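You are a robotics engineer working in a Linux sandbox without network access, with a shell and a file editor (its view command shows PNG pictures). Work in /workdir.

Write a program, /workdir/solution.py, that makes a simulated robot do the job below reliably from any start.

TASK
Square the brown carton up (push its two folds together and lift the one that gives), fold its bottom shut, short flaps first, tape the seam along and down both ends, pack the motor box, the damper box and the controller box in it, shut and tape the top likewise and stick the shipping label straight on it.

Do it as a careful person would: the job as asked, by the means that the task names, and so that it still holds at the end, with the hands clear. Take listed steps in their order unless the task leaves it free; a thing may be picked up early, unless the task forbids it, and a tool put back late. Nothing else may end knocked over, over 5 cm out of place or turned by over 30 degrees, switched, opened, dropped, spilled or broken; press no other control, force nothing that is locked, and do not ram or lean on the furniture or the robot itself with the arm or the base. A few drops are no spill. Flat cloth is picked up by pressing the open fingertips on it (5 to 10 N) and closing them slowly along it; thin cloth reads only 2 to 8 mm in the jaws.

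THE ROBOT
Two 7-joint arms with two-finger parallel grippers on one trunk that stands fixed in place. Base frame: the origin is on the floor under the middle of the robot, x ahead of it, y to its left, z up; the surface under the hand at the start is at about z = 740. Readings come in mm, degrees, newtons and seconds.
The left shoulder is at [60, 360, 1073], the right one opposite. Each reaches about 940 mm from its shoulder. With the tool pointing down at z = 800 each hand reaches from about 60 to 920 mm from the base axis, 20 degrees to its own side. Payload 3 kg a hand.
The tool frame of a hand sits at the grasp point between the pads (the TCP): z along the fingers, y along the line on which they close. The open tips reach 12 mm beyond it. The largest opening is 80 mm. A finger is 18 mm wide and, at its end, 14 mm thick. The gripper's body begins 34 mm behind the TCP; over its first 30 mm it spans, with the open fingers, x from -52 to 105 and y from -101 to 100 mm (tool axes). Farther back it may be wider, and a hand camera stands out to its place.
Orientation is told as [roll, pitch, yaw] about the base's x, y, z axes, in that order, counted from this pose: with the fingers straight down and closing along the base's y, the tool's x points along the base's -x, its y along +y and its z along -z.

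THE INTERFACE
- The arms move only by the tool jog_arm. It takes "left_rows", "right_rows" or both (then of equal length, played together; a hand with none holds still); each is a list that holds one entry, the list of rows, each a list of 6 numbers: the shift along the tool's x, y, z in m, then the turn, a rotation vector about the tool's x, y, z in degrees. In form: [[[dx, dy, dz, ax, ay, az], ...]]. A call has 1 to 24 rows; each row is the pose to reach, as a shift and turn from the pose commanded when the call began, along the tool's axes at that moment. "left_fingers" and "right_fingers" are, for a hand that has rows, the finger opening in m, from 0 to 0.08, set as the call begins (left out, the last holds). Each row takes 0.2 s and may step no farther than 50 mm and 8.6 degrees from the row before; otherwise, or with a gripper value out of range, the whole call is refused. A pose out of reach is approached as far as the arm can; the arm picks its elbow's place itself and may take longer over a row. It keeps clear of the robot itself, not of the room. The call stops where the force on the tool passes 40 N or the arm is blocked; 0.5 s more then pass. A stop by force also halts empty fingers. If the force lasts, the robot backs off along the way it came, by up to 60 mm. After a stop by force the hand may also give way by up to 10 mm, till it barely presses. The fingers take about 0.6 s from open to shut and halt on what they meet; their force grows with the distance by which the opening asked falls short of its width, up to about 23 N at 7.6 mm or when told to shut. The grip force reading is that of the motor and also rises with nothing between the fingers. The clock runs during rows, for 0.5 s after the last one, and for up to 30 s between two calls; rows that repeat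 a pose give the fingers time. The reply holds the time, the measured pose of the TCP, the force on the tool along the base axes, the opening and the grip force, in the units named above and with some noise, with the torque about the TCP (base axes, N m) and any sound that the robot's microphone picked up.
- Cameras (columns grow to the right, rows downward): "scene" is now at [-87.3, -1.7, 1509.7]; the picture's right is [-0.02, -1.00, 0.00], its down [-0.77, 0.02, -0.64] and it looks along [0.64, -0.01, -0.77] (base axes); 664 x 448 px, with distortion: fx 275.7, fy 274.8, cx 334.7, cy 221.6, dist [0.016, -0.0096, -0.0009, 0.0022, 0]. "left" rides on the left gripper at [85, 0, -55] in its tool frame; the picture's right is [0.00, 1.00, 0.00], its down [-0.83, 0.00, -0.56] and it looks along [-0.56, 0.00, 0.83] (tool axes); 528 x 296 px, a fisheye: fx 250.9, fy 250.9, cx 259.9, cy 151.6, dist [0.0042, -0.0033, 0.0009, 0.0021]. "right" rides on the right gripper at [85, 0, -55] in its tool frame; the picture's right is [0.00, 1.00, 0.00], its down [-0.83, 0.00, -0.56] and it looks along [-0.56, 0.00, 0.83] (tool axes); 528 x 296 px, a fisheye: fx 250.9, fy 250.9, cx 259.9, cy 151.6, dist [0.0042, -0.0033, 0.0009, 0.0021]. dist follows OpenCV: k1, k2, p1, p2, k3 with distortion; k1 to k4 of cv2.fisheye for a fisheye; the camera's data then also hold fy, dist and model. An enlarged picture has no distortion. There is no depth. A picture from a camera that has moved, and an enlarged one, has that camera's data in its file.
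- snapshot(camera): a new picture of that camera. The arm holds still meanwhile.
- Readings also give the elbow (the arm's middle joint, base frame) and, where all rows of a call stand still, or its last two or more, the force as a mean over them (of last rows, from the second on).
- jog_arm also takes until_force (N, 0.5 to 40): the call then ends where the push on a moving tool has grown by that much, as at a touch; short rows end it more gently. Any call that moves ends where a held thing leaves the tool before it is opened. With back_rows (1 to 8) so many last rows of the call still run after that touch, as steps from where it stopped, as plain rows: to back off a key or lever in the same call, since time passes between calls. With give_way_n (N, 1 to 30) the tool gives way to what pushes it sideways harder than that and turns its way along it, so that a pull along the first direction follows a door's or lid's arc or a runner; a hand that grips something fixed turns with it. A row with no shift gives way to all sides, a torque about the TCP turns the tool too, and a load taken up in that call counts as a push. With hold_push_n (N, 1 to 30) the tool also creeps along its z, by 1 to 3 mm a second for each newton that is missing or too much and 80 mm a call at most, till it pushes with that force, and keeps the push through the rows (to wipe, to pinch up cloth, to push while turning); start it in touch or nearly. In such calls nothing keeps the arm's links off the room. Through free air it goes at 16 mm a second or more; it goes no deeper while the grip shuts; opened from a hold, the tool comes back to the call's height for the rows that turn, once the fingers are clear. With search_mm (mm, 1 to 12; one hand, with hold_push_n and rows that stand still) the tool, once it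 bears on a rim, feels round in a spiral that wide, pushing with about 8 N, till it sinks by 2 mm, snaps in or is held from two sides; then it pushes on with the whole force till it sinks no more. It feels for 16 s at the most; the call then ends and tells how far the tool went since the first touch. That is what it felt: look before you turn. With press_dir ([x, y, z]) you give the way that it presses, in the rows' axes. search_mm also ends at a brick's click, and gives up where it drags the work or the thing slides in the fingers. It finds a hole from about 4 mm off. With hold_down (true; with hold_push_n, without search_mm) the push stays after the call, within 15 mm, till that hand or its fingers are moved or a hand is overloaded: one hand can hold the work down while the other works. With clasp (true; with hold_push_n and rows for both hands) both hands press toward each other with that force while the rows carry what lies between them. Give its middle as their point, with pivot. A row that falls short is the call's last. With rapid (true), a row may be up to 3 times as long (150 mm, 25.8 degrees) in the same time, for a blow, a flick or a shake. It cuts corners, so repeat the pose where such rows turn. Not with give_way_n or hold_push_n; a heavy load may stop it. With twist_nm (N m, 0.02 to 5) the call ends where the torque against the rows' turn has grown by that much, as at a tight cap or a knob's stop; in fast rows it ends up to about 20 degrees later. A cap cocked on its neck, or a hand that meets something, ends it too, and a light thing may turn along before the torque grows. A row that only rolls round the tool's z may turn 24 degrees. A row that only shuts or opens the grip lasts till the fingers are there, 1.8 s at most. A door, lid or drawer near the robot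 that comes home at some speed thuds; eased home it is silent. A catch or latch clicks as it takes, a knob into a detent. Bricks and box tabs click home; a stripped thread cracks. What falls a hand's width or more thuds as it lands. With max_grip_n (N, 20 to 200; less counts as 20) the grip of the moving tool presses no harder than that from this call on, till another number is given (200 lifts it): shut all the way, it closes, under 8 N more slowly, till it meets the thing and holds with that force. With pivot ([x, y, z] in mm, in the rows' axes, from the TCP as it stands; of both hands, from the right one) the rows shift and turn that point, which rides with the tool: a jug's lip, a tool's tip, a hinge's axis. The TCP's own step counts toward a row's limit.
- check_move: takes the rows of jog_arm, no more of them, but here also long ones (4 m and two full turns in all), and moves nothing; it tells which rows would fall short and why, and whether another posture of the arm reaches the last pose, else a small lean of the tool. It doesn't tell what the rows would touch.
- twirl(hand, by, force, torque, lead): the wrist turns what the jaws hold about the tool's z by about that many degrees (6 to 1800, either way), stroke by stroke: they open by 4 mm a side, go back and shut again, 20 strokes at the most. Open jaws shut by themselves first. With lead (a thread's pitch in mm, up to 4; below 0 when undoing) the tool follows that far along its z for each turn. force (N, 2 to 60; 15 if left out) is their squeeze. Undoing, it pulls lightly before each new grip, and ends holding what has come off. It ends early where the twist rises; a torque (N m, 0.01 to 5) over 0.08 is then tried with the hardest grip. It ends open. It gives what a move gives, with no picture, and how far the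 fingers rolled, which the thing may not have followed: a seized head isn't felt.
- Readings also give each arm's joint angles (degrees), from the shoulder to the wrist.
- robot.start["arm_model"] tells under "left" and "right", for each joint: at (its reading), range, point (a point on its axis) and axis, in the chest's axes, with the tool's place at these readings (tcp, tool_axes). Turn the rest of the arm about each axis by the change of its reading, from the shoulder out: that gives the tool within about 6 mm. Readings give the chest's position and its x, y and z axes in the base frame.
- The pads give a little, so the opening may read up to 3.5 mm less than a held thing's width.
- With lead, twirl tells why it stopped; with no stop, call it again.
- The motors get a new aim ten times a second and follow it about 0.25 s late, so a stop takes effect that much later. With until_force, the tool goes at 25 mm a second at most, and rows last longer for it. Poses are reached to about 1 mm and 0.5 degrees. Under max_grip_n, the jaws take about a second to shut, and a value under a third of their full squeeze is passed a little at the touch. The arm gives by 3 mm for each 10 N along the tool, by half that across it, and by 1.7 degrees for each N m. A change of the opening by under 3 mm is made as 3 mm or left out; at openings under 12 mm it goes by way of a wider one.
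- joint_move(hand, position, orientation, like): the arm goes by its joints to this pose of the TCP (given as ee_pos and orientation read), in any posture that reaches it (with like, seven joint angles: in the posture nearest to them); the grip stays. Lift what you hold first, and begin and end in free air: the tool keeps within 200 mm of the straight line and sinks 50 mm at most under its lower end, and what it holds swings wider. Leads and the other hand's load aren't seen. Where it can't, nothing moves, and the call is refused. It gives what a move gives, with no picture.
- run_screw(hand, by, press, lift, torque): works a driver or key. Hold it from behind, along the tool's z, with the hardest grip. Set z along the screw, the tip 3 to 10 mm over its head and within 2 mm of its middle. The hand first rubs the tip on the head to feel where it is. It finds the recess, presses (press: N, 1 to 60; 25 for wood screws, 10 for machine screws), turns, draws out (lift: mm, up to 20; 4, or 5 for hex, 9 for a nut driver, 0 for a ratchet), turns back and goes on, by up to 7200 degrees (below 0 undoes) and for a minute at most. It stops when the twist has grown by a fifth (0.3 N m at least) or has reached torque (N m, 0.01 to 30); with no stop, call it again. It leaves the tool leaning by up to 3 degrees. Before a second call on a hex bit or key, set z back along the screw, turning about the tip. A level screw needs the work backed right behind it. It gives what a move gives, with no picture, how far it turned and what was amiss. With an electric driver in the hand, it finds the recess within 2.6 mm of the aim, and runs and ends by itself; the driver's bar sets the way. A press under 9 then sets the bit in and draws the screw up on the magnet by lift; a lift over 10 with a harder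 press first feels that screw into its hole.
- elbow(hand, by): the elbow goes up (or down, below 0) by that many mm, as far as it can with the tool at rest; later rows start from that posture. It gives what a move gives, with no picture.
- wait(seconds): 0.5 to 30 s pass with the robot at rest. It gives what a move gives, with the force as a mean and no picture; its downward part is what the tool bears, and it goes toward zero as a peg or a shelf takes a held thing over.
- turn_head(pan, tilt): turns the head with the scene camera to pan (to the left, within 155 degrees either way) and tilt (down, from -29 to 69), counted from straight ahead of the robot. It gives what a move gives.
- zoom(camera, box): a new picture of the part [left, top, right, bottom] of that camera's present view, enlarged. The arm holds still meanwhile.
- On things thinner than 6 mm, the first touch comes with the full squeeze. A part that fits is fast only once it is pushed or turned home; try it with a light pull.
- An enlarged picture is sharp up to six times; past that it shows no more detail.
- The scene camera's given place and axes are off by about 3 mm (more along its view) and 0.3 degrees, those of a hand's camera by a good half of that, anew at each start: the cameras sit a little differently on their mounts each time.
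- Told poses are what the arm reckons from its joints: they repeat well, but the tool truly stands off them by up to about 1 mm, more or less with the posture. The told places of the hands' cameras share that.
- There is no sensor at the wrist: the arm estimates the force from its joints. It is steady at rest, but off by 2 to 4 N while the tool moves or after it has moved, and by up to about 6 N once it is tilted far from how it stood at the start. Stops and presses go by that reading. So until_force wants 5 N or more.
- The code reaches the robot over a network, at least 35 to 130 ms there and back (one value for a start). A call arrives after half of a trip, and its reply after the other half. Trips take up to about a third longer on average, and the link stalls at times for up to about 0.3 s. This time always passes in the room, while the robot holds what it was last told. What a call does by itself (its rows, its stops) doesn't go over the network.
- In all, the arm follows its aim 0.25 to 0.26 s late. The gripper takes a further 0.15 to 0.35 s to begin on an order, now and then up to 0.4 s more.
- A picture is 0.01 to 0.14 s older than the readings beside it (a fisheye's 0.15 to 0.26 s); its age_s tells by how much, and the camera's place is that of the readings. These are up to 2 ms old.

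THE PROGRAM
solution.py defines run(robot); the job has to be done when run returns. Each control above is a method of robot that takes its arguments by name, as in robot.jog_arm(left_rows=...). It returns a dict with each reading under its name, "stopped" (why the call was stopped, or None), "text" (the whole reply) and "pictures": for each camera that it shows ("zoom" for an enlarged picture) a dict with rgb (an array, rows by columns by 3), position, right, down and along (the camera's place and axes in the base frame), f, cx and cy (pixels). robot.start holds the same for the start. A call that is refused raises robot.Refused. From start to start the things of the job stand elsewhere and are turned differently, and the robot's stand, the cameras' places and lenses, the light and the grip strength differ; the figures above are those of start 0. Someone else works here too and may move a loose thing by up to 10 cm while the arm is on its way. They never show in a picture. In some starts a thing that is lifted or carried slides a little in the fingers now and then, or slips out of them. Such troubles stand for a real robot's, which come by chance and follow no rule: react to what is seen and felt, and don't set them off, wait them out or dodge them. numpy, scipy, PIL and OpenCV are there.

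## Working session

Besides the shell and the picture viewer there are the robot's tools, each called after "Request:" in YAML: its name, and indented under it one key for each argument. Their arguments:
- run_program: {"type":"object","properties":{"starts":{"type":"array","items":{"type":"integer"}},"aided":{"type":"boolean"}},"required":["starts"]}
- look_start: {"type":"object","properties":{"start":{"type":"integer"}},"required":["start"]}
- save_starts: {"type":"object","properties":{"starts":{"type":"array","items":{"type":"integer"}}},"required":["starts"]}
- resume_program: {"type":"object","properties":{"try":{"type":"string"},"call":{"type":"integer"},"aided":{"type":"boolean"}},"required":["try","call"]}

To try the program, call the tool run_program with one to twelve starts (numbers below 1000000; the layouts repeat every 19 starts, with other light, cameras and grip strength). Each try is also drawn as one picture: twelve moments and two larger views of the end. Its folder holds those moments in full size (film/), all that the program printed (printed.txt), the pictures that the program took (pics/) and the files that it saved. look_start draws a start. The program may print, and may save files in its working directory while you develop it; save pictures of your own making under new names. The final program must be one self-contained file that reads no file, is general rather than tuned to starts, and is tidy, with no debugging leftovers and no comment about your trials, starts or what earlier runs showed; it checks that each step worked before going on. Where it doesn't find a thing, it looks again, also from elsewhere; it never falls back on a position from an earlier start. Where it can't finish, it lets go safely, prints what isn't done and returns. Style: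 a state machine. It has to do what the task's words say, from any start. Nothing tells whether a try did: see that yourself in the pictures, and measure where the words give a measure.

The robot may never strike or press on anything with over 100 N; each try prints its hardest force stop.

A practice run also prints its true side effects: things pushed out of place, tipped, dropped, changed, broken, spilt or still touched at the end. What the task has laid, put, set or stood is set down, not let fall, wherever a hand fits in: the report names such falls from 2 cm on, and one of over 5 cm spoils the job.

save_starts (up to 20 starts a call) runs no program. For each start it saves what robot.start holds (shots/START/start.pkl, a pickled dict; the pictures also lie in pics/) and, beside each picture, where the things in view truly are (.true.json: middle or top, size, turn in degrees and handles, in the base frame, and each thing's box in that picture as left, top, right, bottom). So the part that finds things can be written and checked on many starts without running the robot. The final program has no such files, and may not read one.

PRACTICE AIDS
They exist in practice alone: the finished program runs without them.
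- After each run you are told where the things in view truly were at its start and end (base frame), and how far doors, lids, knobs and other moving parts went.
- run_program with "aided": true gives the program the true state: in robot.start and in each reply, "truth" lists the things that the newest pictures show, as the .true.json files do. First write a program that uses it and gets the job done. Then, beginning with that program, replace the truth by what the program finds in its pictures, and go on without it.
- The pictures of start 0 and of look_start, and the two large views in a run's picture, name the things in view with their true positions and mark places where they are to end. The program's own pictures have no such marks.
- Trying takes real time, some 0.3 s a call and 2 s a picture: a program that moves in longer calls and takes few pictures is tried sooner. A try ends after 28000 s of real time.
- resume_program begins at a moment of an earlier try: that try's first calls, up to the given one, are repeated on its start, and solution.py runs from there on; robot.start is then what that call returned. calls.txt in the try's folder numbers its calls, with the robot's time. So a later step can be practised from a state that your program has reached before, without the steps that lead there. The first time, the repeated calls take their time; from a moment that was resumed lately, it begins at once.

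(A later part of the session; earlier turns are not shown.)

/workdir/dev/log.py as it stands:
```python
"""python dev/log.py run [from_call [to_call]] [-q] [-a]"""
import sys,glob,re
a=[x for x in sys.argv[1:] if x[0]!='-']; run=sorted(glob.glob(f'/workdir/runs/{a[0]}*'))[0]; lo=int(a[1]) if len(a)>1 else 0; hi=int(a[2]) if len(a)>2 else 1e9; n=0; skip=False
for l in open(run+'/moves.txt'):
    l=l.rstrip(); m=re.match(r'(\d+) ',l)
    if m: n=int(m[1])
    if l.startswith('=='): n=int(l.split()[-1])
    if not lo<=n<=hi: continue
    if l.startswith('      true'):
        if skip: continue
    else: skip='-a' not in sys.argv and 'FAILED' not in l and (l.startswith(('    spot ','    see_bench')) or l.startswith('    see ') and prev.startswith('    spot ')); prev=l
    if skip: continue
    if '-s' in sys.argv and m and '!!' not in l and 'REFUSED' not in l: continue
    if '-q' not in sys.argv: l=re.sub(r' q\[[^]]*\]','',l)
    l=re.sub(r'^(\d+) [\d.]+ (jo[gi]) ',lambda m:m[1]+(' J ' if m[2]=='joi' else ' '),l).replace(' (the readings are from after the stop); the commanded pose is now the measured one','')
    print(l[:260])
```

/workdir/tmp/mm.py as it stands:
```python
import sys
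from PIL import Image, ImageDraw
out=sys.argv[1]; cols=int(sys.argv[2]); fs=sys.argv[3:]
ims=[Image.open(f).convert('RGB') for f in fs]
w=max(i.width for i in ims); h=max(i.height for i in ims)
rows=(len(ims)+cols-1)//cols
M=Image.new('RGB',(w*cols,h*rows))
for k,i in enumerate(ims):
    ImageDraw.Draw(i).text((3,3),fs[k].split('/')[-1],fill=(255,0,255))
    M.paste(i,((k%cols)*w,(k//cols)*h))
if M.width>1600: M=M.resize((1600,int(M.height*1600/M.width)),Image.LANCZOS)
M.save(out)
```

Request:
run_program:
  starts: [38,39,41,44,46,50]
  aided: true

```text
start 38: the program ran to its end; ended at 607 s after 292 calls; force stops 0; side effects: ship motor is still touched; picture: runs/081_start38/film.png
truly, at the start (base frame, mm): brown carton middle [576.0, -64.0, 742.0], turned -103.0 degrees; motor box middle [430.0, 62.0, 765.0], turned 165.0 degrees; brown carton inside top [532.0, -54.0, 818.0], turned -103.0 degrees; damper box middle [417.0, 157.0, 757.0], turned -59.0 degrees; controller box middle [529.0, 243.0, 755.0], turned 60.0 degrees; shipping label middle [680.0, 153.0, 815.0], turned -53.0 degrees; brown carton back wall middle [543.0, -210.0, 751.0], turned to 178.0 degrees (shut 90.0, open 0.0); brown carton back bottom flap middle [456.0, -190.0, 751.0], turned to 0.0 degrees (shut 90.0, open 0.0); brown carton back top flap middle [630.0, -230.0, 751.0], turned to 0.0 degrees (shut 90.0, open 0.0); label feeder middle [701.0, 168.0, 777.0], turned -53.0 degrees; brown carton front bottom flap middle [489.0, -44.0, 742.0], turned to 0.0 degrees (shut 90.0, open 0.0); red tape gun middle [554.0, -462.0, 769.0], turned 14.0 degrees; landing cloth middle [495.0, 389.0, 760.0], its own corners [[521.0, 489.0, 741.0], [556.0, 410.0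, 756.0], [526.0, 338.0, 782.0], [378.0, 426.0, 741.0]], 23% lying open; brown carton left wall middle [584.0, -30.0, 748.0], turned to 2.0 degrees (shut 90.0, open 0.0); brown carton front top flap middle [663.0, -83.0, 742.0], turned to 0.0 degrees (shut 90.0, open 0.0); brown carton left bottom flap middle [501.0, -11.0, 748.0], turned to 0.0 degrees (shut 90.0, open 0.0)
truly, at the end (base frame, mm): brown carton middle [554.0, -197.0, 792.0], turned -172.0 degrees; motor box middle [667.0, -288.0, 967.0], turned 13.0 degrees; brown carton inside top [543.0, -121.0, 748.0], turned -172.0 degrees; damper box middle [586.0, -545.0, 757.0], turned 0.0 degrees; controller box middle [529.0, 243.0, 755.0], turned 60.0 degrees; shipping label middle [680.0, 153.0, 815.0], turned -53.0 degrees; brown carton front top flap middle [557.0, -220.0, 873.0], turned to -39.1 degrees (shut 90.0, open 0.0); brown carton left top flap middle [651.0, -105.0, 877.0], turned to 0.0 degrees (shut 90.0, open 0.0); brown carton left wall middle [651.0, -105.0, 792.0], turned to 87.5 degrees (shut 90.0, open 0.0); carton leaflet middle [846.0, -156.0, 873.0], turned -85.0 degrees; red tape gun middle [553.0, -458.0, 769.0], turned 16.0 degrees; brown carton right top flap middle [429.0, -136.0, 877.0], turned to 0.0 degrees (shut 90.0, open 0.0); brown carton front bottom flap middle [548.0, -159.0, 742.0], turned to 90.2 degrees (shut 90.0, open 0.0); brown carton left bottom flap middle [613.0, -112.0, 749.0], turned to 95.1 degrees (shut 90.0, open 0.0); brown carton back top flap middle [523.0, -22.0, 873.0], turned to -38.9 degrees (shut 90.0, open 0.0); brown carton right wall middle [429.0, -136.0, 792.0], turned to 87.5 degrees (shut 90.0, open 0.0)
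truly, parts that move: brown carton back wall turns from 90 (shut) to 0 (open) degrees: 178 at the start, 45 to 178 on the way, 92.5 at the end; brown carton back bottom flap turns from 90 (shut) to 0 (open) degrees: 0 at the start, -2.3 to 90.3 on the way, 90.1 at the end; brown carton back top flap turns from 90 (shut) to 0 (open) degrees: 0 at the start, -80 to 3.8 on the way, -38.9 at the end; brown carton front bottom flap turns from 90 (shut) to 0 (open) degrees: 0 at the start, 0 to 90.3 on the way, 90.2 at the end; brown carton left wall turns from 90 (shut) to 0 (open) degrees: 2 at the start, 2 to 135 on the way, 87.5 at the end; brown carton front top flap turns from 90 (shut) to 0 (open) degrees: 0 at the start, -80.4 to 2.5 on the way, -39.1 at the end; brown carton left bottom flap turns from 90 (shut) to 0 (open) degrees: 0 at the start, 0 to 167.2 on the way, 95.1 at the end; brown carton left top flap turns from 90 (shut) to 0 (open) degrees: 0 at the start, 0 to 0 on the way, 0 at the end
   reach 235 pack:1691 right hand out of reach, approached as far as the arm can: row 13 (row 13: joint 7 at its end (1 is at the shoulder); short by 12.0 mm and 6.0 degrees)
pack: a pose was out of reach
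   reach 254 pack:1691 right hand out of reach, approached as far as the arm can: row 13 (row 13: joint 7 at its end (1 is at the shoulder); short by 14.0 mm and 6.0 degrees)
pack: a pose was out of reach
   reach 273 pack:1691 right hand out of reach, approached as far as the arm can: row 13 (row 13: joint 7 at its end (1 is at the shoulder); short by 14.0 mm and 6.0 degrees)
pack: a pose was out of reach
   reach 292 pack:1691 right hand out of reach, approached as far as the arm can: row 13 (row 13: joint 7 at its end (1 is at the shoulder); short by 14.0 mm and 7.0 degrees)
pack: a pose was out of reach
too much trouble 292
calls 292 real 528

start 39: the program ran to its end; ended at 968 s after 516 calls; force stops 2, the hardest at 40 N; side effects: none; picture: runs/081_start39/film.png
truly, at the start (base frame, mm): brown carton middle [431.0, -106.0, 742.0], turned -86.0 degrees; motor box middle [466.0, 61.0, 765.0], turned -87.0 degrees; brown carton inside top [387.0, -109.0, 818.0], turned -86.0 degrees; damper box middle [433.0, 173.0, 757.0], turned -52.0 degrees; controller box middle [552.0, 187.0, 755.0], turned 121.0 degrees; shipping label middle [674.0, 153.0, 815.0], turned -73.0 degrees; label feeder middle [699.0, 161.0, 777.0], turned -73.0 degrees; brown carton back wall middle [440.0, -256.0, 751.0], turned to 178.0 degrees (shut 90.0, open 0.0); brown carton back top flap middle [529.0, -250.0, 751.0], turned to 0.0 degrees (shut 90.0, open 0.0); landing cloth middle [495.0, 389.0, 760.0], its own corners [[521.0, 489.0, 741.0], [556.0, 410.0, 756.0], [526.0, 338.0, 782.0], [378.0, 426.0, 741.0]], 23% lying open; brown carton front top flap middle [520.0, -101.0, 742.0], turned to 0.0 degrees (shut 90.0, open 0.0); brown carton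 back bottom flap middle [352.0, -261.0, 751.0], turned to 0.0 degrees (shut 90.0, open 0.0); brown carton left wall middle [429.0, -71.0, 748.0], turned to 2.0 degrees (shut 90.0, open 0.0); brown carton left top flap middle [514.0, -66.0, 748.0], turned to 0.0 degrees (shut 90.0, open 0.0); brown carton front bottom flap middle [343.0, -111.0, 742.0], turned to 0.0 degrees (shut 90.0, open 0.0); brown carton left bottom flap middle [344.0, -76.0, 748.0], turned to 0.0 degrees (shut 90.0, open 0.0)
truly, at the end (base frame, mm): brown carton middle [529.0, -231.0, 792.0], turned -160.0 degrees; motor box middle [514.0, -200.0, 768.0], turned 19.0 degrees; damper box middle [492.0, -138.0, 761.0], turned -160.0 degrees; controller box middle [509.0, -185.0, 808.0], turned -71.0 degrees; shipping label middle [484.0, -124.0, 845.0], turned 110.0 degrees; brown carton front top flap middle [516.0, -195.0, 843.0], turned to 90.3 degrees (shut 90.0, open 0.0); brown carton back top flap middle [484.0, -124.0, 843.0], turned to 90.4 degrees (shut 90.0, open 0.0); brown carton right top flap middle [430.0, -183.0, 837.0], turned to 93.6 degrees (shut 90.0, open 0.0); brown carton left top flap middle [570.0, -136.0, 838.0], turned to 92.3 degrees (shut 90.0, open 0.0); brown carton back wall middle [471.0, -88.0, 792.0], turned to 92.4 degrees (shut 90.0, open 0.0); brown carton right wall middle [395.0, -198.0, 792.0], turned to 87.6 degrees (shut 90.0, open 0.0); brown carton left wall middle [605.0, -121.0, 792.0], turned to 87.6 degrees (shut 90.0, open 0.0); brown carton back bottom flap middle [484.0, -124.0, 742.0], turned to 90.0 degrees (shut 90.0, open 0.0); red tape gun middle [591.0, -462.0, 769.0], turned 5.0 degrees; carton leaflet middle [793.0, -153.0, 873.0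], turned -96.0 degrees
truly, parts that move: brown carton back wall turns from 90 (shut) to 0 (open) degrees: 178 at the start, 45 to 178 on the way, 92.4 at the end; brown carton back top flap turns from 90 (shut) to 0 (open) degrees: 0 at the start, -80.4 to 90.4 on the way, 90.4 at the end; brown carton front top flap turns from 90 (shut) to 0 (open) degrees: 0 at the start, -80.9 to 90.4 on the way, 90.3 at the end; brown carton back bottom flap turns from 90 (shut) to 0 (open) degrees: 0 at the start, -2.2 to 90.3 on the way, 90 at the end; brown carton left wall turns from 90 (shut) to 0 (open) degrees: 2 at the start, 2 to 135 on the way, 87.6 at the end; brown carton left top flap turns from 90 (shut) to 0 (open) degrees: 0 at the start, 0 to 157.4 on the way, 92.3 at the end; brown carton front bottom flap turns from 90 (shut) to 0 (open) degrees: 0 at the start, 0 to 90.4 on the way, 90 at the end; brown carton left bottom flap turns from 90 (shut) to 0 (open) degrees: 0 at the start, 0 to 162 on the way, 91.8 at the end
slide_carton: stopped in row 3 (right hand): the force on the tool passed its limit at 40 N (the readings are from after the stop); the commanded pose is now the measured one
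pack: stopped in row 18 (right hand): the held thing left the tool; the commanded pose is now the measured one
stick_label: stopped in row 13 (left hand): the force on the tool passed its limit at 40 N (the readings are from after the stop); the commanded pose is now the measured one
survey: the carton is not to be seen
too much trouble 516
calls 516 real 831

start 41: the program ran to its end; ended at 382 s after 196 calls; force stops 0; side effects: none; picture: runs/081_start41/film.png
truly, at the start (base frame, mm): brown carton middle [587.0, -268.0, 742.0], turned -88.0 degrees; motor box middle [621.0, 96.0, 765.0], turned 26.0 degrees; brown carton inside top [543.0, -269.0, 818.0], turned -88.0 degrees; damper box middle [525.0, 32.0, 757.0], turned 79.0 degrees; controller box middle [577.0, -67.0, 755.0], turned 75.0 degrees; shipping label middle [754.0, 33.0, 815.0], turned -80.0 degrees; landing cloth middle [595.0, 239.0, 760.0], its own corners [[621.0, 339.0, 741.0], [656.0, 260.0, 756.0], [626.0, 188.0, 782.0], [478.0, 276.0, 741.0]], 23% lying open; brown carton left bottom flap middle [502.0, -235.0, 748.0], turned to 0.0 degrees (shut 90.0, open 0.0); brown carton front bottom flap middle [499.0, -270.0, 742.0], turned to 0.0 degrees (shut 90.0, open 0.0); label feeder middle [780.0, 38.0, 777.0], turned -80.0 degrees; brown carton back bottom flap middle [503.0, -420.0, 751.0], turned to 0.0 degrees (shut 90.0, open 0.0); brown carton left wall middle [586.0, -233.0, 748.0], turned to 2.0 degrees (shut 90.0, open 0.0); brown carton back wall middle [592.0, -418.0, 751.0], turned to 178.0 degrees (shut 90.0, open 0.0); brown carton left top flap middle [671.0, -230.0, 748.0], turned to 0.0 degrees (shut 90.0, open 0.0); brown carton front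 top flap middle [676.0, -265.0, 742.0], turned to 0.0 degrees (shut 90.0, open 0.0); brown carton back top flap middle [680.0, -415.0, 751.0], turned to 0.0 degrees (shut 90.0, open 0.0)
truly, at the end (base frame, mm): brown carton middle [615.0, -353.0, 866.0], turned 15.0 degrees; motor box middle [621.0, 96.0, 765.0], turned 26.0 degrees; brown carton inside top [595.0, -279.0, 911.0], turned 15.0 degrees; damper box middle [525.0, 32.0, 757.0], turned 79.0 degrees; controller box middle [506.0, -605.0, 755.0], turned 90.0 degrees; shipping label middle [754.0, 33.0, 815.0], turned -80.0 degrees; red tape gun middle [700.0, -746.0, 767.0], turned -4.0 degrees; brown carton back bottom flap middle [591.0, -240.0, 917.0], turned to 90.3 degrees (shut 90.0, open 0.0); spinner cap middle [775.0, -905.0, 751.0], turned -90.0 degrees; brown carton right bottom flap middle [669.0, -258.0, 913.0], turned to 91.0 degrees (shut 90.0, open 0.0); brown carton back wall middle [582.0, -203.0, 866.0], turned to 92.6 degrees (shut 90.0, open 0.0); brown carton left bottom flap middle [527.0, -298.0, 910.0], turned to 95.2 degrees (shut 90.0, open 0.0); brown carton front bottom flap middle [605.0, -316.0, 917.0], turned to 90.4 degrees (shut 90.0, open 0.0); spare tape roll middle [945.0, -705.0, 764.0], turned -90.0 degrees; brown carton right wall middle [706.0, -249.0, 866.0], turned to 87.4 degrees (shut 90.0, open 0.0); knurled shaft nut middle [775.0, -985.0, 747.0], turned -90.0 degrees
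truly, parts that move: brown carton left bottom flap turns from 90 (shut) to 0 (open) degrees: 0 at the start, 0 to 162.3 on the way, 95.2 at the end; brown carton front bottom flap turns from 90 (shut) to 0 (open) degrees: 0 at the start, 0 to 90.5 on the way, 90.4 at the end; brown carton back bottom flap turns from 90 (shut) to 0 (open) degrees: 0 at the start, -2.1 to 90.3 on the way, 90.3 at the end; brown carton left wall turns from 90 (shut) to 0 (open) degrees: 2 at the start, 2 to 135 on the way, 87.4 at the end; brown carton back wall turns from 90 (shut) to 0 (open) degrees: 178 at the start, 45 to 178 on the way, 92.6 at the end; brown carton left top flap turns from 90 (shut) to 0 (open) degrees: 0 at the start, 0 to 0 on the way, -0 at the end; brown carton front top flap turns from 90 (shut) to 0 (open) degrees: 0 at the start, -2 to 2.2 on the way, 1.1 at the end; brown carton back top flap turns from 90 (shut) to 0 (open) degrees: 0 at the start, -0.2 to 4.7 on the way, 2.1 at the end
tape: stopped in row 24 (right hand): the held thing left the tool; the commanded pose is now the measured one
tape: the tape gun is not to be seen
tape: the tape gun is not to be seen
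tape: the tape gun is not to be seen
too much trouble 196
calls 196 real 336

start 44: the program ran to its end; ended at 868 s after 473 calls; force stops 0; side effects: none; picture: runs/081_start44/film.png
truly, at the start (base frame, mm): brown carton middle [763.0, -235.0, 742.0], turned -91.0 degrees; motor box middle [605.0, -23.0, 765.0], turned 107.0 degrees; brown carton inside top [718.0, -235.0, 818.0], turned -91.0 degrees; damper box middle [589.0, 74.0, 757.0], turned -15.0 degrees; controller box middle [708.0, -13.0, 755.0], turned 90.0 degrees; shipping label middle [832.0, -17.0, 815.0], turned -96.0 degrees; brown carton back bottom flap middle [673.0, -384.0, 751.0], turned to 0.0 degrees (shut 90.0, open 0.0); brown carton right bottom flap middle [676.0, -420.0, 744.0], turned to -0.0 degrees (shut 90.0, open 0.0); brown carton front bottom flap middle [674.0, -235.0, 742.0], turned to 0.0 degrees (shut 90.0, open 0.0); brown carton back wall middle [762.0, -385.0, 751.0], turned to 178.0 degrees (shut 90.0, open 0.0); brown carton left bottom flap middle [678.0, -199.0, 748.0], turned to 0.0 degrees (shut 90.0, open 0.0); landing cloth middle [645.0, 239.0, 760.0], its own corners [[671.0, 339.0, 741.0], [706.0, 260.0, 756.0], [676.0, 188.0, 782.0], [528.0, 276.0, 741.0]], 23% lying open; brown carton left wall middle [763.0, -200.0, 748.0], turned to 2.0 degrees (shut 90.0, open 0.0); red tape gun middle [719.0, -633.0, 769.0], turned -6.0 degrees; brown carton back top flap middle [850.0, -386.0, 751.0], turned to 0.0 degrees (shut 90.0, open 0.0); brown carton front top flap middle [852.0, -236.0, 742.0], turned to 0.0 degrees (shut 90.0, open 0.0)
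truly, at the end (base frame, mm): brown carton middle [644.0, -316.0, 792.0], turned -171.0 degrees; motor box middle [634.0, -283.0, 768.0], turned 9.0 degrees; brown carton inside top [631.0, -241.0, 748.0], turned -171.0 degrees; controller box middle [633.0, -267.0, 808.0], turned 99.0 degrees; shipping label middle [622.0, -207.0, 845.0], turned 99.0 degrees; brown carton back top flap middle [619.0, -204.0, 843.0], turned to 90.3 degrees (shut 90.0, open 0.0); brown carton front top flap middle [638.0, -279.0, 843.0], turned to 90.3 degrees (shut 90.0, open 0.0); brown carton right top flap middle [555.0, -252.0, 837.0], turned to 93.3 degrees (shut 90.0, open 0.0); brown carton left top flap middle [701.0, -231.0, 839.0], turned to 90.8 degrees (shut 90.0, open 0.0); brown carton back wall middle [612.0, -166.0, 792.0], turned to 92.5 degrees (shut 90.0, open 0.0); brown carton right wall middle [518.0, -259.0, 792.0], turned to 87.5 degrees (shut 90.0, open 0.0); brown carton left wall middle [738.0, -223.0, 792.0], turned to 87.5 degrees (shut 90.0, open 0.0); brown carton back bottom flap middle [619.0, -204.0, 742.0], turned to 90.0 degrees (shut 90.0, open 0.0); brown carton front bottom flap middle [638.0, -279.0, 742.0], turned to 90.0 degrees (shut 90.0, open 0.0); brown carton right bottom flap middle [555.0, -252.0, 746.0], turned to 89.8 degrees (shut 90.0, open 0.0); brown carton left bottom flap middle [701.0, -231.0, 745.0], turned to 89.7 degrees (shut 90.0, open 0.0)
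truly, parts that move: brown carton back bottom flap turns from 90 (shut) to 0 (open) degrees: 0 at the start, -2.1 to 90.4 on the way, 90 at the end; brown carton right bottom flap turns from 90 (shut) to 0 (open) degrees: -0 at the start, -0 to 158.6 on the way, 89.8 at the end; brown carton front bottom flap turns from 90 (shut) to 0 (open) degrees: 0 at the start, 0 to 90.4 on the way, 90 at the end; brown carton back wall turns from 90 (shut) to 0 (open) degrees: 178 at the start, 45 to 178 on the way, 92.5 at the end; brown carton left bottom flap turns from 90 (shut) to 0 (open) degrees: 0 at the start, 0 to 157.2 on the way, 89.7 at the end; brown carton left wall turns from 90 (shut) to 0 (open) degrees: 2 at the start, 2 to 135 on the way, 87.5 at the end; brown carton back top flap turns from 90 (shut) to 0 (open) degrees: 0 at the start, -79.5 to 90.4 on the way, 90.3 at the end; brown carton front top flap turns from 90 (shut) to 0 (open) degrees: 0 at the start, -79.3 to 90.4 on the way, 90.3 at the end
stick_label: the carton is not to be seen
survey: the carton is not to be seen
survey: the carton is not to be seen
survey: the carton is not to be seen
too much trouble 473
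calls 473 real 748

start 46: the program ran to its end; ended at 834 s after 436 calls; force stops 0; side effects: none; picture: runs/081_start46/film.png
truly, at the start (base frame, mm): motor box middle [546.0, -1.0, 765.0], turned 170.0 degrees; brown carton inside top [667.0, -199.0, 818.0], turned -106.0 degrees; damper box middle [595.0, 153.0, 757.0], turned 38.0 degrees; controller box middle [706.0, 139.0, 755.0], turned -164.0 degrees; shipping label middle [835.0, 80.0, 815.0], turned -121.0 degrees; brown carton back bottom flap middle [584.0, -331.0, 751.0], turned to 0.0 degrees (shut 90.0, open 0.0); brown carton front bottom flap middle [625.0, -187.0, 742.0], turned to 0.0 degrees (shut 90.0, open 0.0); brown carton left bottom flap middle [638.0, -154.0, 748.0], turned to 0.0 degrees (shut 90.0, open 0.0); brown carton back wall middle [669.0, -355.0, 751.0], turned to 178.0 degrees (shut 90.0, open 0.0); landing cloth middle [645.0, 289.0, 760.0], its own corners [[671.0, 389.0, 741.0], [706.0, 310.0, 756.0], [676.0, 238.0, 782.0], [528.0, 326.0, 741.0]], 23% lying open; brown carton left wall middle [720.0, -177.0, 748.0], turned to 2.0 degrees (shut 90.0, open 0.0); brown carton back top flap middle [755.0, -380.0, 751.0], turned to 0.0 degrees (shut 90.0, open 0.0); brown carton front top flap middle [796.0, -236.0, 742.0], turned to 0.0 degrees (shut 90.0, open 0.0); brown carton left top flap middle [802.0, -201.0, 748.0], turned to 0.0 degrees (shut 90.0, open 0.0); label feeder middle [857.0, 67.0, 777.0], turned -121.0 degrees
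truly, at the end (base frame, mm): brown carton middle [639.0, -357.0, 792.0], turned -176.0 degrees; brown carton inside top [634.0, -281.0, 748.0], turned -176.0 degrees; shipping label middle [622.0, -242.0, 845.0], turned 95.0 degrees; brown carton back top flap middle [625.0, -243.0, 843.0], turned to 90.3 degrees (shut 90.0, open 0.0); brown carton front top flap middle [636.0, -319.0, 843.0], turned to 90.3 degrees (shut 90.0, open 0.0); brown carton right top flap middle [557.0, -285.0, 838.0], turned to 92.2 degrees (shut 90.0, open 0.0); brown carton left top flap middle [704.0, -277.0, 837.0], turned to 93.4 degrees (shut 90.0, open 0.0); brown carton back wall middle [622.0, -205.0, 792.0], turned to 92.3 degrees (shut 90.0, open 0.0); brown carton right wall middle [519.0, -289.0, 792.0], turned to 87.7 degrees (shut 90.0, open 0.0); brown carton left wall middle [742.0, -273.0, 792.0], turned to 87.7 degrees (shut 90.0, open 0.0); brown carton back bottom flap middle [625.0, -243.0, 742.0], turned to 90.0 degrees (shut 90.0, open 0.0); brown carton front bottom flap middle [636.0, -319.0, 742.0], turned to 90.0 degrees (shut 90.0, open 0.0); brown carton right bottom flap middle [557.0, -285.0, 746.0], turned to 90.0 degrees (shut 90.0, open 0.0); brown carton left bottom flap middle [704.0, -277.0, 746.0], turned to 89.8 degrees (shut 90.0, open 0.0); red tape gun middle [749.0, -619.0, 769.0], turned 7.0 degrees
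truly, parts that move: brown carton back bottom flap turns from 90 (shut) to 0 (open) degrees: 0 at the start, -2.2 to 90.4 on the way, 90 at the end; brown carton front bottom flap turns from 90 (shut) to 0 (open) degrees: 0 at the start, 0 to 90.4 on the way, 90 at the end; brown carton left bottom flap turns from 90 (shut) to 0 (open) degrees: 0 at the start, 0 to 158.5 on the way, 89.8 at the end; brown carton back wall turns from 90 (shut) to 0 (open) degrees: 178 at the start, 45 to 178 on the way, 92.3 at the end; brown carton left wall turns from 90 (shut) to 0 (open) degrees: 2 at the start, 2 to 135 on the way, 87.7 at the end; brown carton back top flap turns from 90 (shut) to 0 (open) degrees: 0 at the start, -79.3 to 90.4 on the way, 90.3 at the end; brown carton front top flap turns from 90 (shut) to 0 (open) degrees: 0 at the start, -80.6 to 90.5 on the way, 90.3 at the end; brown carton left top flap turns from 90 (shut) to 0 (open) degrees: 0 at the start, 0 to 159.3 on the way, 93.4 at the end
stick_label: the carton is not to be seen
survey: the carton is not to be seen
survey: the carton is not to be seen
survey: the carton is not to be seen
too much trouble 436
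calls 436 real 728

start 50: the program ran to its end; ended at 677 s after 346 calls; force stops 0; side effects: none; picture: runs/081_start50/film.png
truly, at the start (base frame, mm): motor box middle [392.0, -155.0, 765.0], turned -166.0 degrees; brown carton inside top [570.0, -178.0, 818.0], turned -141.0 degrees; damper box middle [426.0, 98.0, 757.0], turned -112.0 degrees; controller box middle [551.0, 108.0, 755.0], turned 107.0 degrees; shipping label middle [667.0, 77.0, 815.0], turned -56.0 degrees; brown carton back wall middle [482.0, -307.0, 751.0], turned to 178.0 degrees (shut 90.0, open 0.0); brown carton back bottom flap middle [426.0, -239.0, 751.0], turned to 0.0 degrees (shut 90.0, open 0.0); brown carton back top flap middle [539.0, -376.0, 751.0], turned to 0.0 degrees (shut 90.0, open 0.0); brown carton front bottom flap middle [542.0, -144.0, 742.0], turned to 0.0 degrees (shut 90.0, open 0.0); brown carton left wall middle [625.0, -190.0, 748.0], turned to 2.0 degrees (shut 90.0, open 0.0); brown carton left bottom flap middle [571.0, -124.0, 748.0], turned to 0.0 degrees (shut 90.0, open 0.0); brown carton front top flap middle [655.0, -281.0, 742.0], turned to 0.0 degrees (shut 90.0, open 0.0); landing cloth middle [495.0, 289.0, 760.0], its own corners [[521.0, 389.0, 741.0], [556.0, 309.0, 756.0], [526.0, 238.0, 782.0], [378.0, 325.0, 741.0]], 23% lying open; brown carton left top flap middle [679.0, -255.0, 748.0], turned to 0.0 degrees (shut 90.0, open 0.0); label feeder middle [688.0, 92.0, 777.0], turned -56.0 degrees
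truly, at the end (base frame, mm): brown carton middle [597.0, -304.0, 866.0], turned 15.0 degrees; motor box middle [377.0, -87.0, 765.0], turned -180.0 degrees; brown carton inside top [578.0, -229.0, 911.0], turned 15.0 degrees; damper box middle [426.0, 98.0, 757.0], turned -112.0 degrees; controller box middle [551.0, 108.0, 755.0], turned 107.0 degrees; shipping label middle [667.0, 77.0, 815.0], turned -56.0 degrees; brown carton front bottom flap middle [590.0, -274.0, 940.0], turned to 53.1 degrees (shut 90.0, open 0.0); brown carton left bottom flap middle [503.0, -247.0, 912.0], turned to 92.2 degrees (shut 90.0, open 0.0); brown carton left wall middle [467.0, -258.0, 866.0], turned to 92.3 degrees (shut 90.0, open 0.0); lens filter tin middle [445.0, 625.0, 761.0], turned -90.0 degrees; spare motor middle [445.0, 530.0, 763.0], turned -90.0 degrees; spare battery middle [445.0, 720.0, 762.0], turned -90.0 degrees; brown carton back bottom flap middle [560.0, -186.0, 940.0], turned to 53.6 degrees (shut 90.0, open 0.0); wind meter middle [550.0, 578.0, 760.0], turned -90.0 degrees; spare battery middle [550.0, 673.0, 762.0], turned -90.0 degrees; red tape gun middle [587.0, -579.0, 769.0], turned -11.0 degrees
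truly, parts that move: brown carton back wall turns from 90 (shut) to 0 (open) degrees: 178 at the start, 45 to 178 on the way, 87.7 at the end; brown carton back bottom flap turns from 90 (shut) to 0 (open) degrees: 0 at the start, -2.1 to 90.8 on the way, 53.6 at the end; brown carton back top flap turns from 90 (shut) to 0 (open) degrees: 0 at the start, 0 to 4.5 on the way, 0.9 at the end; brown carton front bottom flap turns from 90 (shut) to 0 (open) degrees: 0 at the start, 0 to 90.1 on the way, 53.1 at the end; brown carton left wall turns from 90 (shut) to 0 (open) degrees: 2 at the start, 2 to 135 on the way, 92.3 at the end; brown carton left bottom flap turns from 90 (shut) to 0 (open) degrees: 0 at the start, 0 to 157.1 on the way, 92.2 at the end; brown carton front top flap turns from 90 (shut) to 0 (open) degrees: 0 at the start, -2.1 to 1.8 on the way, 1.8 at the end; brown carton left top flap turns from 90 (shut) to 0 (open) degrees: 0 at the start, 0 to 0 on the way, 0 at the end
tape: the tape does not hold
tape: the tape does not hold
tape: the tape does not hold
tape: the tape does not hold
too much trouble 346
calls 346 real 633
```

```bash
cd /workdir; python dev/log.py 081_start38 220 236 -q | cut -c1-190; python dev/log.py 081_start50 150 200 -a | cut -c1-170 | grep -v "^ *true"
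```

```text
220 spread_flaps:1672 | l [523,8,869] F[2,-5,4] w60 q[64,23,-27,126,60,29,-94] | r [559,-249,869] F[-2,3,6] w60 q[5,14,3,133,36,38,-120]
221 spread_flaps:1673 | l [530,-40,952] F[-2,0,-1] w60 q[71,18,-33,121,45,35,-77] | r [552,-202,952] F[0,-1,-1] w60 q[8,4,5,133,31,45,-108]
222 spread_flaps:1674 rise:1242 | l [529,-40,1023] F[0,-1,-2] w60 q[73,10,-36,120,34,41,-68] | r [553,-202,1023] F[-1,-2,-1] w60 q[8,-2,4,130,28,54,-103]
223 J spread_flaps:1675 view:1275 | l [515,24,1154] F[0,-2,-2] w60 q[21,-3,13,111,7,67,-48]
224 J spread_flaps:1675 view:1275 | r [516,-268,1154] F[1,2,0] w60 q[16,-19,-7,127,6,69,-72]
    see_carton  C(539.7 -121.5 8.0 upright 93.0 -38.0 -37.0 0 0) 0.6s
      true C(540.0 -121.0 8.0 upright 92.5 -38.9 -39.1 0.0 0.0)
== pack 226
227 J pack:1684 | l [389,600,1120] F[0,-2,0] w60 q[-19,-27,-15,138,-7,69,-60]
228 J pack:1685 approach:1226 | r [701,-343,1020] F[-1,2,0] w60 q[42,16,-46,116,53,43,97]
229 pack:1685 look_down_at:1326 | r [700,-344,934] F[0,1,0] w80 q[36,25,-39,117,66,39,85]
    see motor box B(704.4 -339.6 45.0 56 56 50 0) 0.2s
      true B(705.0 -338.0 45.0 56 56 50 0)
231 pack:1685 take_box:1340 | r [699,-346,823] F[0,1,2] w80 q[30,38,-32,113,83,37,71]
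232 pack:1685 take_box:1341 | r [699,-345,783] F[-4,0,2] w80 q[27,43,-29,110,87,36,67]
233 pack:1685 take_box:1342 | r [699,-345,783] F[-2,1,2] w56 q[28,43,-29,110,88,36,67]
      held motor bo [-1, 0, 20] yaw 45.0 tilt 0 c [705.0, -339.0, 765.0] z [740.0, 790.0]
235 pack:1691 | r [659,-288,985] F[0,2,1] w56 q[87,57,-88,127,91,51,119] !! right hand out of reach, approached as far as the arm can: row 13 (row 13: joint 7 at its end (1 is at the shoulde
236 let_go:1858 let_go:1260 | r [699,-345,784] F[0,1,1] w56 q[53,64,-61,111,108,61,71]
      held motor bo [-2, 0, 20] yaw 45.0 tilt 0 c [705.0, -339.0, 765.0] z [740.0, 790.0]
151 tape:1619 | r [376,-319,1158] F[1,5,-5] w22
      held red tape [-41, 16, 5] yaw 38.0 tilt 97 c [404.0, -303.0, 1128.0] z [960.0, 1296.0] h [53, 1, -6]
153 tape:1620 | l [564,-116,1051] F[1,0,-1] w60
154 tape:1622 lay_gun:1641 | r [376,-319,1217] F[0,5,-7] w22
      held red tape [-41, 17, 6] yaw 38.0 tilt 97 c [404.0, -302.0, 1187.0] z [1019.0, 1355.0] h [52, 1, -6]
156 tape:1622 lay_gun:1642 | r [543,-590,846] F[0,2,-4] w22
157 tape:1622 lay_gun:1642 | r [542,-590,789] F[0,1,-3] w22
      held red tape [-41, 17, 7] yaw -12.0 tilt 5 c [586.0, -582.0, 782.0] z [739.0, 825.0] h [52, 0, -3]
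159 tape:1622 lay_gun:1643 | r [543,-590,770] F[-2,1,0] w22
      held red tape [-41, 17, 2] yaw -12.0 tilt 0 c [587.0, -583.0, 769.0] z [740.0, 798.0] h [52, -1, 1]
161 tape:1622 lay_gun:1644 | r [543,-590,769] F[0,1,1] w55
162 tape:1622 lay_gun:1645 | r [543,-590,819] F[-2,1,1] w55
163 tape:1623 rise:1242 | l [564,-116,1078] F[0,1,0] w60 | r [542,-590,1072] F[0,0,1] w55
164 J tape:1624 view:1275 | l [555,-97,1156] F[1,0,0] w60
165 J tape:1624 view:1275 | r [554,-388,1156] F[-1,0,-1] w55
    see_carton  C(578.5 -236.2 17.1 bottom up 90.0 59.0 51.0 101 86) 0.9s
168 J tape:1625 check_tape:1631 | l [390,600,1120] F[1,-1,-1] w60
169 J tape:1625 view:1275 | r [716,-301,1210] F[-1,0,1] w55
171 J tape:1625 check_tape:1634 | r [430,-500,1120] F[1,3,-1] w55
    see_tape  (0.0, 0.0, 0.0) 0.0s
== survey 172
    spot_carton  C(585.1 -236.2 15.1 bottom up 90.0 59.0 51.0 101 86) 0.3s
    spot tape gun G(590.3 -587.7 -15.0) 1.0s
    spot shipping label L(672.3 82.3 215.0 75) 0.2s
    spot motor box B(376.2 -84.9 -2.5 56 56 50 0) 0.3s
    spot damper box B(431.0 99.6 157.5 70 45 35 0) 0.3s
    spot controller box B(552.6 110.1 106.2 90 52 30 0) 0.3s
174 J survey:1424 view:1275 | r [560,-382,1179] F[-1,1,-1] w55
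175 J survey:1424 view:1275 | l [559,-90,1179] F[1,0,1] w60
    see_carton  C(579.1 -236.2 17.2 bottom up 90.0 59.0 52.0 101 86) 0.6s
== tape 177
178 J tape:1596 approach:1226 | r [545,-594,1067] F[-1,2,-1] w55
179 tape:1596 look_down_at:1326 | r [545,-594,919] F[0,2,1] w80
    see tape gun G(587.3 -584.0 -13.2) 0.4s
181 J tape:1597 approach:1226 | l [516,-255,1073] F[1,1,0] w60
182 tape:1598 | l [516,-255,1006] F[0,0,1] w78
183 tape:1599 | l [516,-257,933] F[0,0,13] w77
184 tape:1600 | r [542,-592,814] F[0,0,0] w50
185 tape:1601 | r [542,-591,769] F[0,0,0] w50
186 tape:1602 | r [542,-591,770] F[1,1,0] w22
      held red tape [-42, 18, 0] yaw -12.0 tilt 0 c [587.0, -583.0, 769.0] z [740.0, 798.0] h [51, -1, 1]
188 tape:1606 | r [609,-412,1101] F[-1,1,-4] w22
189 tape:1606 | r [753,-182,1137] F[0,6,-4] w22
      held red tape [-40, 17, 15] yaw 106.0 tilt 109 c [765.0, -163.0, 1097.0] z [942.0, 1252.0] h [49, 0, -15]
191 tape:1608 | r [740,-186,1053] F[0,6,-5] w22
      held red tape [-39, 18, 14] yaw 108.0 tilt 108 c [753.0, -167.0, 1014.0] z [858.0, 1169.0] h [49, 0, -15]
193 tape:1610 | r [725,-190,1099] F[-1,5,-4] w22
      held red tape [-39, 17, 14] yaw 106.0 tilt 109 c [737.0, -172.0, 1060.0] z [905.0, 1215.0] h [49, 0, -15]
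195 tape:1611 | r [710,-196,1110] F[-1,5,-6] w22
      held red tape [-39, 18, 15] yaw 107.0 tilt 108 c [723.0, -177.0, 1071.0] z [916.0, 1226.0] h [49, 0, -15]
197 tape:1612 | r [663,-210,1110] F[0,5,-5] w22
      held red tape [-39, 17, 14] yaw 108.0 tilt 108 c [675.0, -192.0, 1071.0] z [916.0, 1226.0] h [49, 0, -15]
199 tape:1613 | l [588,-164,951] F[-1,3,0] w60
200 tape:1615 | l [589,-166,934] F[-2,2,14] w60
```

```bash
cd /workdir; for s in 38 39 41 44 46 50; do echo "## $s"; python dev/log.py 081_start$s -a | grep -B1 "held red" | grep -v "^--" | paste - - | sed 's/ \+/ /g' | awk '{print $1,$2, $(NF-22), $0}' | sed 's/^\([0-9]* [a-z:0-9]*\).*held red tape \(\[[^]]*\]\) yaw [-0-9.]* tilt \([0-9]*\).* h \(.*\)/\1 \2 t\3/' | head -14 | tr '\n' ';'; echo; done; grep -h "right_grasp_force" runs/081_start50/calls.txt | head -2; head -c 600 runs/081_start50/calls.txt
```

```text
## 38
146 tape:1602 [-39, 17, 1] t0;149 tape:1606 [-39, 17, 1] t91;151 tape:1608 [-39, 18, 1] t91;153 tape:1610 [-40, 17, 1] t91;155 tape:1611 [-40, 17, 2] t91;157 tape:1612 [-39, 17, 2] t91;163 tape:1616 [-39, 18, 1] t90;165 tape:1617 [-39, 17, 1] t90;167 tape:1618 [-39, 17, 1] t90;169 tape:1619 [-39, 17, 2] t90;172 tape:1622 [-40, 17, 1] t91;175 tape:1622 [-39, 17, 1] t1;177 tape:1622 [-40, 17, 2] t0;
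## 39
181 tape:1602 [-39, 16, 1] t0;184 tape:1606 [-39, 18, 1] t91;186 tape:1608 [-39, 17, 1] t91;188 tape:1610 [-38, 17, 1] t91;190 tape:1611 [-39, 17, 1] t91;192 tape:1612 [-39, 17, 1] t91;198 tape:1616 [-38, 18, 2] t91;200 tape:1617 [-38, 17, 1] t91;202 tape:1618 [-38, 17, 1] t91;204 tape:1619 [-39, 17, 2] t91;207 tape:1622 [-39, 17, 1] t91;210 tape:1622 [-38, 17, 2] t3;212 tape:1622 [-39, 17, 2] t1;432 tape:1602 [-38, 18, 0] t0;
## 41
130 tape:1602 [-43, 18, 0] t0;133 tape:1606 [-43, 18, 5] t96;135 tape:1608 [-43, 17, 6] t96;137 tape:1610 [-43, 18, 5] t96;139 tape:1611 [-43, 18, 6] t95;141 tape:1612 [-43, 18, 5] t95;147 tape:1616 [-42, 19, 5] t93;149 tape:1617 [-44, 16, 4] t93;151 tape:1618 [-43, 17, 4] t93;153 tape:1619 [-43, 17, 4] t94;156 tape:1622 [-43, 17, 4] t94;
## 44
143 tape:1602 [-40, 18, 1] t0;146 tape:1606 [-39, 18, 2] t91;148 tape:1608 [-40, 17, 2] t91;150 tape:1610 [-40, 17, 2] t91;152 tape:1611 [-40, 17, 3] t91;154 tape:1612 [-40, 17, 2] t91;160 tape:1616 [-39, 18, 2] t90;162 tape:1617 [-40, 16, 2] t90;164 tape:1618 [-40, 16, 1] t90;166 tape:1619 [-40, 17, 1] t90;169 tape:1622 [-40, 17, 1] t90;172 tape:1622 [-40, 18, 2] t1;174 tape:1622 [-41, 18, 2] t0;370 tape:1602 [-40, 18, 0] t0;
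## 46
114 tape:1602 [-39, 17, 0] t0;117 tape:1606 [-41, 16, 0] t90;119 tape:1608 [-40, 17, 0] t90;121 tape:1610 [-41, 17, 0] t90;123 tape:1611 [-40, 18, 0] t90;125 tape:1612 [-40, 17, 0] t90;131 tape:1616 [-39, 17, 0] t90;133 tape:1617 [-40, 16, 0] t90;135 tape:1618 [-40, 17, 0] t90;137 tape:1619 [-41, 17, 1] t90;140 tape:1622 [-40, 17, -1] t90;143 tape:1622 [-39, 17, 0] t0;145 tape:1622 [-39, 18, 0] t0;333 tape:1602 [-41, 18, 1] t0;
## 50
128 tape:1602 [-42, 16, 0] t0;131 tape:1606 [-40, 17, 14] t108;133 tape:1608 [-39, 17, 14] t108;135 tape:1610 [-40, 18, 13] t108;137 tape:1611 [-40, 18, 13] t108;139 tape:1612 [-40, 17, 13] t108;145 tape:1616 [-40, 19, 5] t95;147 tape:1617 [-41, 17, 5] t95;149 tape:1618 [-41, 17, 5] t95;151 tape:1619 [-41, 16, 5] t97;154 tape:1622 [-41, 17, 6] t97;157 tape:1622 [-41, 17, 7] t5;159 tape:1622 [-41, 17, 2] t0;186 tape:1602 [-42, 18, 0] t0;
1 3.1 s joint_move
2 5.5 s joint_move
3 5.6 s zoom
4 10.9 s joint_move
5 14.2 s joint_move
6 14.3 s zoom
7 14.4 s zoom
8 17.8 s joint_move
9 19.6 s joint_move
10 19.7 s zoom
11 37.6 s joint_move
12 39.7 s jog_arm
13 39.8 s zoom
14 41.3 s jog_arm
15 43.5 s jog_arm
16 45.2 s jog_arm
17 45.3 s snapshot
18 47.9 s jog_arm
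19 48.0 s snapshot
20 49.2 s jog_arm
21 49.4 s snapshot
22 50.8 s jog_arm
23 52.1 s jog_arm
24 54.1 s jog_arm
25 57.8 s joint_move
26 60.2 s joint_move
27 62.3 s jog_arm
28 62.4 s snapshot
29 62.6 s snapshot
30 64.2 s jog_arm
31 64.3 s snapshot
32 64.5 s snapshot
33 68.9 s jog_arm
```

```bash
cd /workdir; python dev/log.py 081_start41 120 175 -a | cut -c1-200 | grep -v "^ *spot [msdc]"| head -50
```

```text
== tape 121
122 J tape:1596 approach:1226 | r [666,-643,1072] F[1,-1,1] w60
123 tape:1596 look_down_at:1326 | r [666,-643,920] F[0,-1,0] w80
    see tape gun G(707.9 -624.8 2.8) 0.3s
      true G(709.0 -624.0 4.0)
125 J tape:1597 approach:1226 | l [536,-298,1078] F[2,-3,0] w60
126 tape:1598 | l [536,-298,1006] F[2,-2,1] w78
127 tape:1599 | l [535,-299,935] F[1,-3,13] w77
128 tape:1600 | r [667,-645,814] F[-1,-1,2] w50
129 tape:1601 | r [666,-645,769] F[0,0,2] w50
130 tape:1602 | r [667,-645,770] F[0,0,3] w22
      held red tape [-43, 18, 0] yaw 4.0 tilt 0 c [709.0, -625.0, 769.0] z [740.0, 798.0] h [50, -2, 1]
132 tape:1606 | r [600,-500,1073] F[-1,2,-4] w22
133 tape:1606 | r [775,-234,1136] F[-3,0,-3] w22
      held red tape [-43, 18, 5] yaw 103.0 tilt 96 c [791.0, -225.0, 1093.0] z [937.0, 1249.0] h [50, 0, -4]
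135 tape:1608 | r [763,-238,1053] F[-4,0,-4] w22
      held red tape [-43, 17, 6] yaw 105.0 tilt 96 c [778.0, -228.0, 1010.0] z [854.0, 1165.0] h [50, 0, -4]
137 tape:1610 | r [747,-242,1100] F[2,1,-3] w22 !! heard: rip, rip
      held red tape [-43, 18, 5] yaw 87.0 tilt 96 c [764.0, -232.0, 1058.0] z [900.0, 1215.0] h [50, -1, -4]
139 tape:1611 | r [733,-246,1114] F[4,0,6] w22 !! heard: rip
      held red tape [-43, 18, 6] yaw 73.0 tilt 95 c [751.0, -236.0, 1072.0] z [914.0, 1231.0] h [50, -1, -3]
141 tape:1612 | r [683,-258,1115] F[-1,0,8] w22 !! heard: rip
      held red tape [-43, 18, 5] yaw 102.0 tilt 95 c [699.0, -249.0, 1072.0] z [917.0, 1228.0] h [50, 0, -4]
143 tape:1613 | l [612,-211,952] F[1,-3,1] w60
144 tape:1615 | l [612,-212,934] F[0,-2,12] w60
145 tape:1616 | r [550,-294,1109] F[-1,0,7] w22 !! heard: rip, rip, rip
146 tape:1616 | r [415,-330,1068] F[-2,2,0] w22 !! heard: rip, rip, rip
147 tape:1616 | r [375,-340,1068] F[-2,1,1] w22 !! heard: rip
      held red tape [-42, 19, 5] yaw 21.0 tilt 93 c [417.0, -324.0, 1056.0] z [913.0, 1199.0] h [50, -2, -2]
149 tape:1617 | r [367,-342,1046] F[-7,-1,-2] w22 !! heard: rip
      held red tape [-44, 16, 4] yaw 21.0 tilt 93 c [408.0, -327.0, 1029.0] z [879.0, 1180.0] h [51, 0, -3]
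151 tape:1618 | r [367,-342,1012] F[-5,0,-4] w22 !! heard: rip
      held red tape [-43, 17, 4] yaw 21.0 tilt 93 c [408.0, -327.0, 996.0] z [845.0, 1146.0] h [50, 2, -3]
153 tape:1619 | r [388,-337,1158] F[-1,1,-4] w22 !! heard: snap
      held red tape [-43, 17, 4] yaw 25.0 tilt 94 c [419.0, -325.0, 1126.0] z [959.0, 1293.0] h [50, 0, -3]
155 tape:1620 | l [596,-153,1051] F[1,-3,0] w60
156 tape:1622 lay_gun:1641 | r [388,-337,1218] F[-2,1,-3] w22
      held red tape [-43, 17, 4] yaw 25.0 tilt 94 c [419.0, -324.0, 1186.0] z [1019.0, 1353.0] h [50, 0, -3]
158 tape:1622 lay_gun:1642 | r [667,-645,905] F[1,0,1] w0 !! heard: thud / stopped in row 24 (right hand): the held thing left the tool; the commanded pose is now the measured one
159 let_go:1858 let_go:1260 | l [596,-153,1051] F[2,-3,1] w80
160 let_go:1858 rise:1242 | l [597,-153,1078] F[1,-2,1] w80
161 let_go:1858 let_go:1260 | r [667,-645,905] F[1,1,0] w20
162 let_go:1858 rise:1242 | r [667,-645,1073] F[0,0,0] w20
163 J let_go:1858 let_go:1260 | l [390,600,1121] F[1,-1,-1] w80
164 J let_go:1858 let_go:1260 | r [429,-500,1120] F[-1,-1,0] w20
== survey 164
    spot_carton  C(599.9 -279.3 12.9 bottom up 86.2 90 90 90 90) 0.5s
      true C(598.5 -278.0 15.0 bottom up 87.4 90.3 90.4 95.2 91.0)
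    spot tape gun G(695.3 -699.3 -3.8) 0.8s
      true G(700.0 -746.0 -4.0)
```

```bash
cd /workdir; cat > tmp/pic.py <<'E'
import sys,glob,re
"""names of the pictures of given call numbers"""
run=glob.glob(f'/workdir/runs/{sys.argv[1]}*')[0]; calls=[l.split() for l in open(run+'/calls.txt')]
shots=[int(c[0]) for c in calls if c[3] in('zoom','snapshot')]
files=sorted(f for f in glob.glob(run+'/pics/*.png') if '/000_' not in f); assert len(files)==len(shots),(len(files),len(shots))
print(' '.join(files[shots.index(int(a))] for a in sys.argv[2:]))
E
grep -c . runs/081_start50/calls.txt; ls runs/081_start50/pics/*.png | wc -l; grep -c "zoom\|snap" runs/081_start50/calls.txt; python tmp/mm.py tmp/m.png 2 $(python tmp/pic.py 081_start50 129 132 152) $(python tmp/pic.py 081_start46 118)
```

```text
346
117
114
```

View /workdir/tmp/m.png

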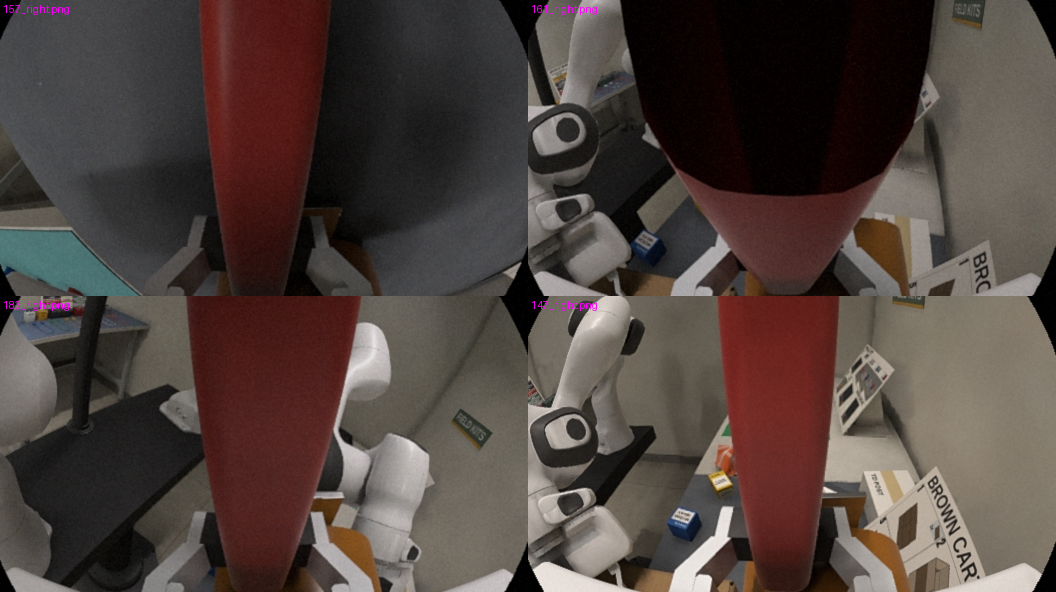

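```bash
cd /workdir; python dev/log.py 081_start41 164 182 -a | cut -c1-150 | grep -v "^ *spot [msdc]"| head -24; grep -n zoom runs/081_start41/calls.txt | tail -12 | tr '\n' ' '; python tmp/mm.py tmp/m.png 2 $(ls runs/081_start41/pics/*zoom.png | tail -5 | sed -n '1p;2p') runs/081_start41/film/11*.png
```

```text
164 J let_go:1858 let_go:1260 | r [429,-500,1120] F[-1,-1,0] w20
== survey 164
    spot_carton  C(599.9 -279.3 12.9 bottom up 86.2 90 90 90 90) 0.5s
      true C(598.5 -278.0 15.0 bottom up 87.4 90.3 90.4 95.2 91.0)
    spot tape gun G(695.3 -699.3 -3.8) 0.8s
      true G(700.0 -746.0 -4.0)
      true L(754.0 33.0 190.0 75.0)
      true B(621.0 96.0 26.0 56 56 50 0)
      true B(525.0 32.0 169.0 70 45 35 0)
      true B(506.0 -605.0 90.0 90 52 30 0)
166 J survey:1424 view:1275 | r [574,-425,1156] F[-2,0,0] w20
167 J survey:1424 view:1275 | l [574,-134,1156] F[1,-2,0] w80
    see_carton  C(599.1 -279.3 15.5 bottom up 85.2 90 92.0 90 90) 0.6s
      true C(598.5 -278.0 15.0 bottom up 87.4 90.3 90.4 95.2 91.0)
== tape 169
170 J tape:1596 approach:1226 | r [652,-715,1021] F[0,1,1] w20
171 tape:1596 look_down_at:1326 | r [651,-714,919] F[-1,0,1] w80
    see tape gun FAILED the tape gun is not to be seen 0.2s
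      true G(700.0 -746.0 -4.0)
173 let_go:1858 let_go:1260 | r [652,-715,919] F[-1,0,1] w80
174 let_go:1858 rise:1242 | r [652,-714,1021] F[-1,0,1] w80
175 J let_go:1858 let_go:1260 | l [390,600,1120] F[0,-3,-2] w80
176 J let_go:1858 let_go:1260 | r [430,-500,1120] F[0,-1,2] w80
== survey 176
164:164 328.4 s zoom 167:167 335.7 s zoom 168:168 335.8 s zoom 171:171 340.1 s zoom 176:176 348.9 s zoom 179:179 356.5 s zoom 180:180 356.6 s zoom 183:183 361.5 s zoom 188:188 370.3 s zoom 191:191 377.3 s zoom 192:192 377.4 s zoom 195:195 381.7 s zoom 
```

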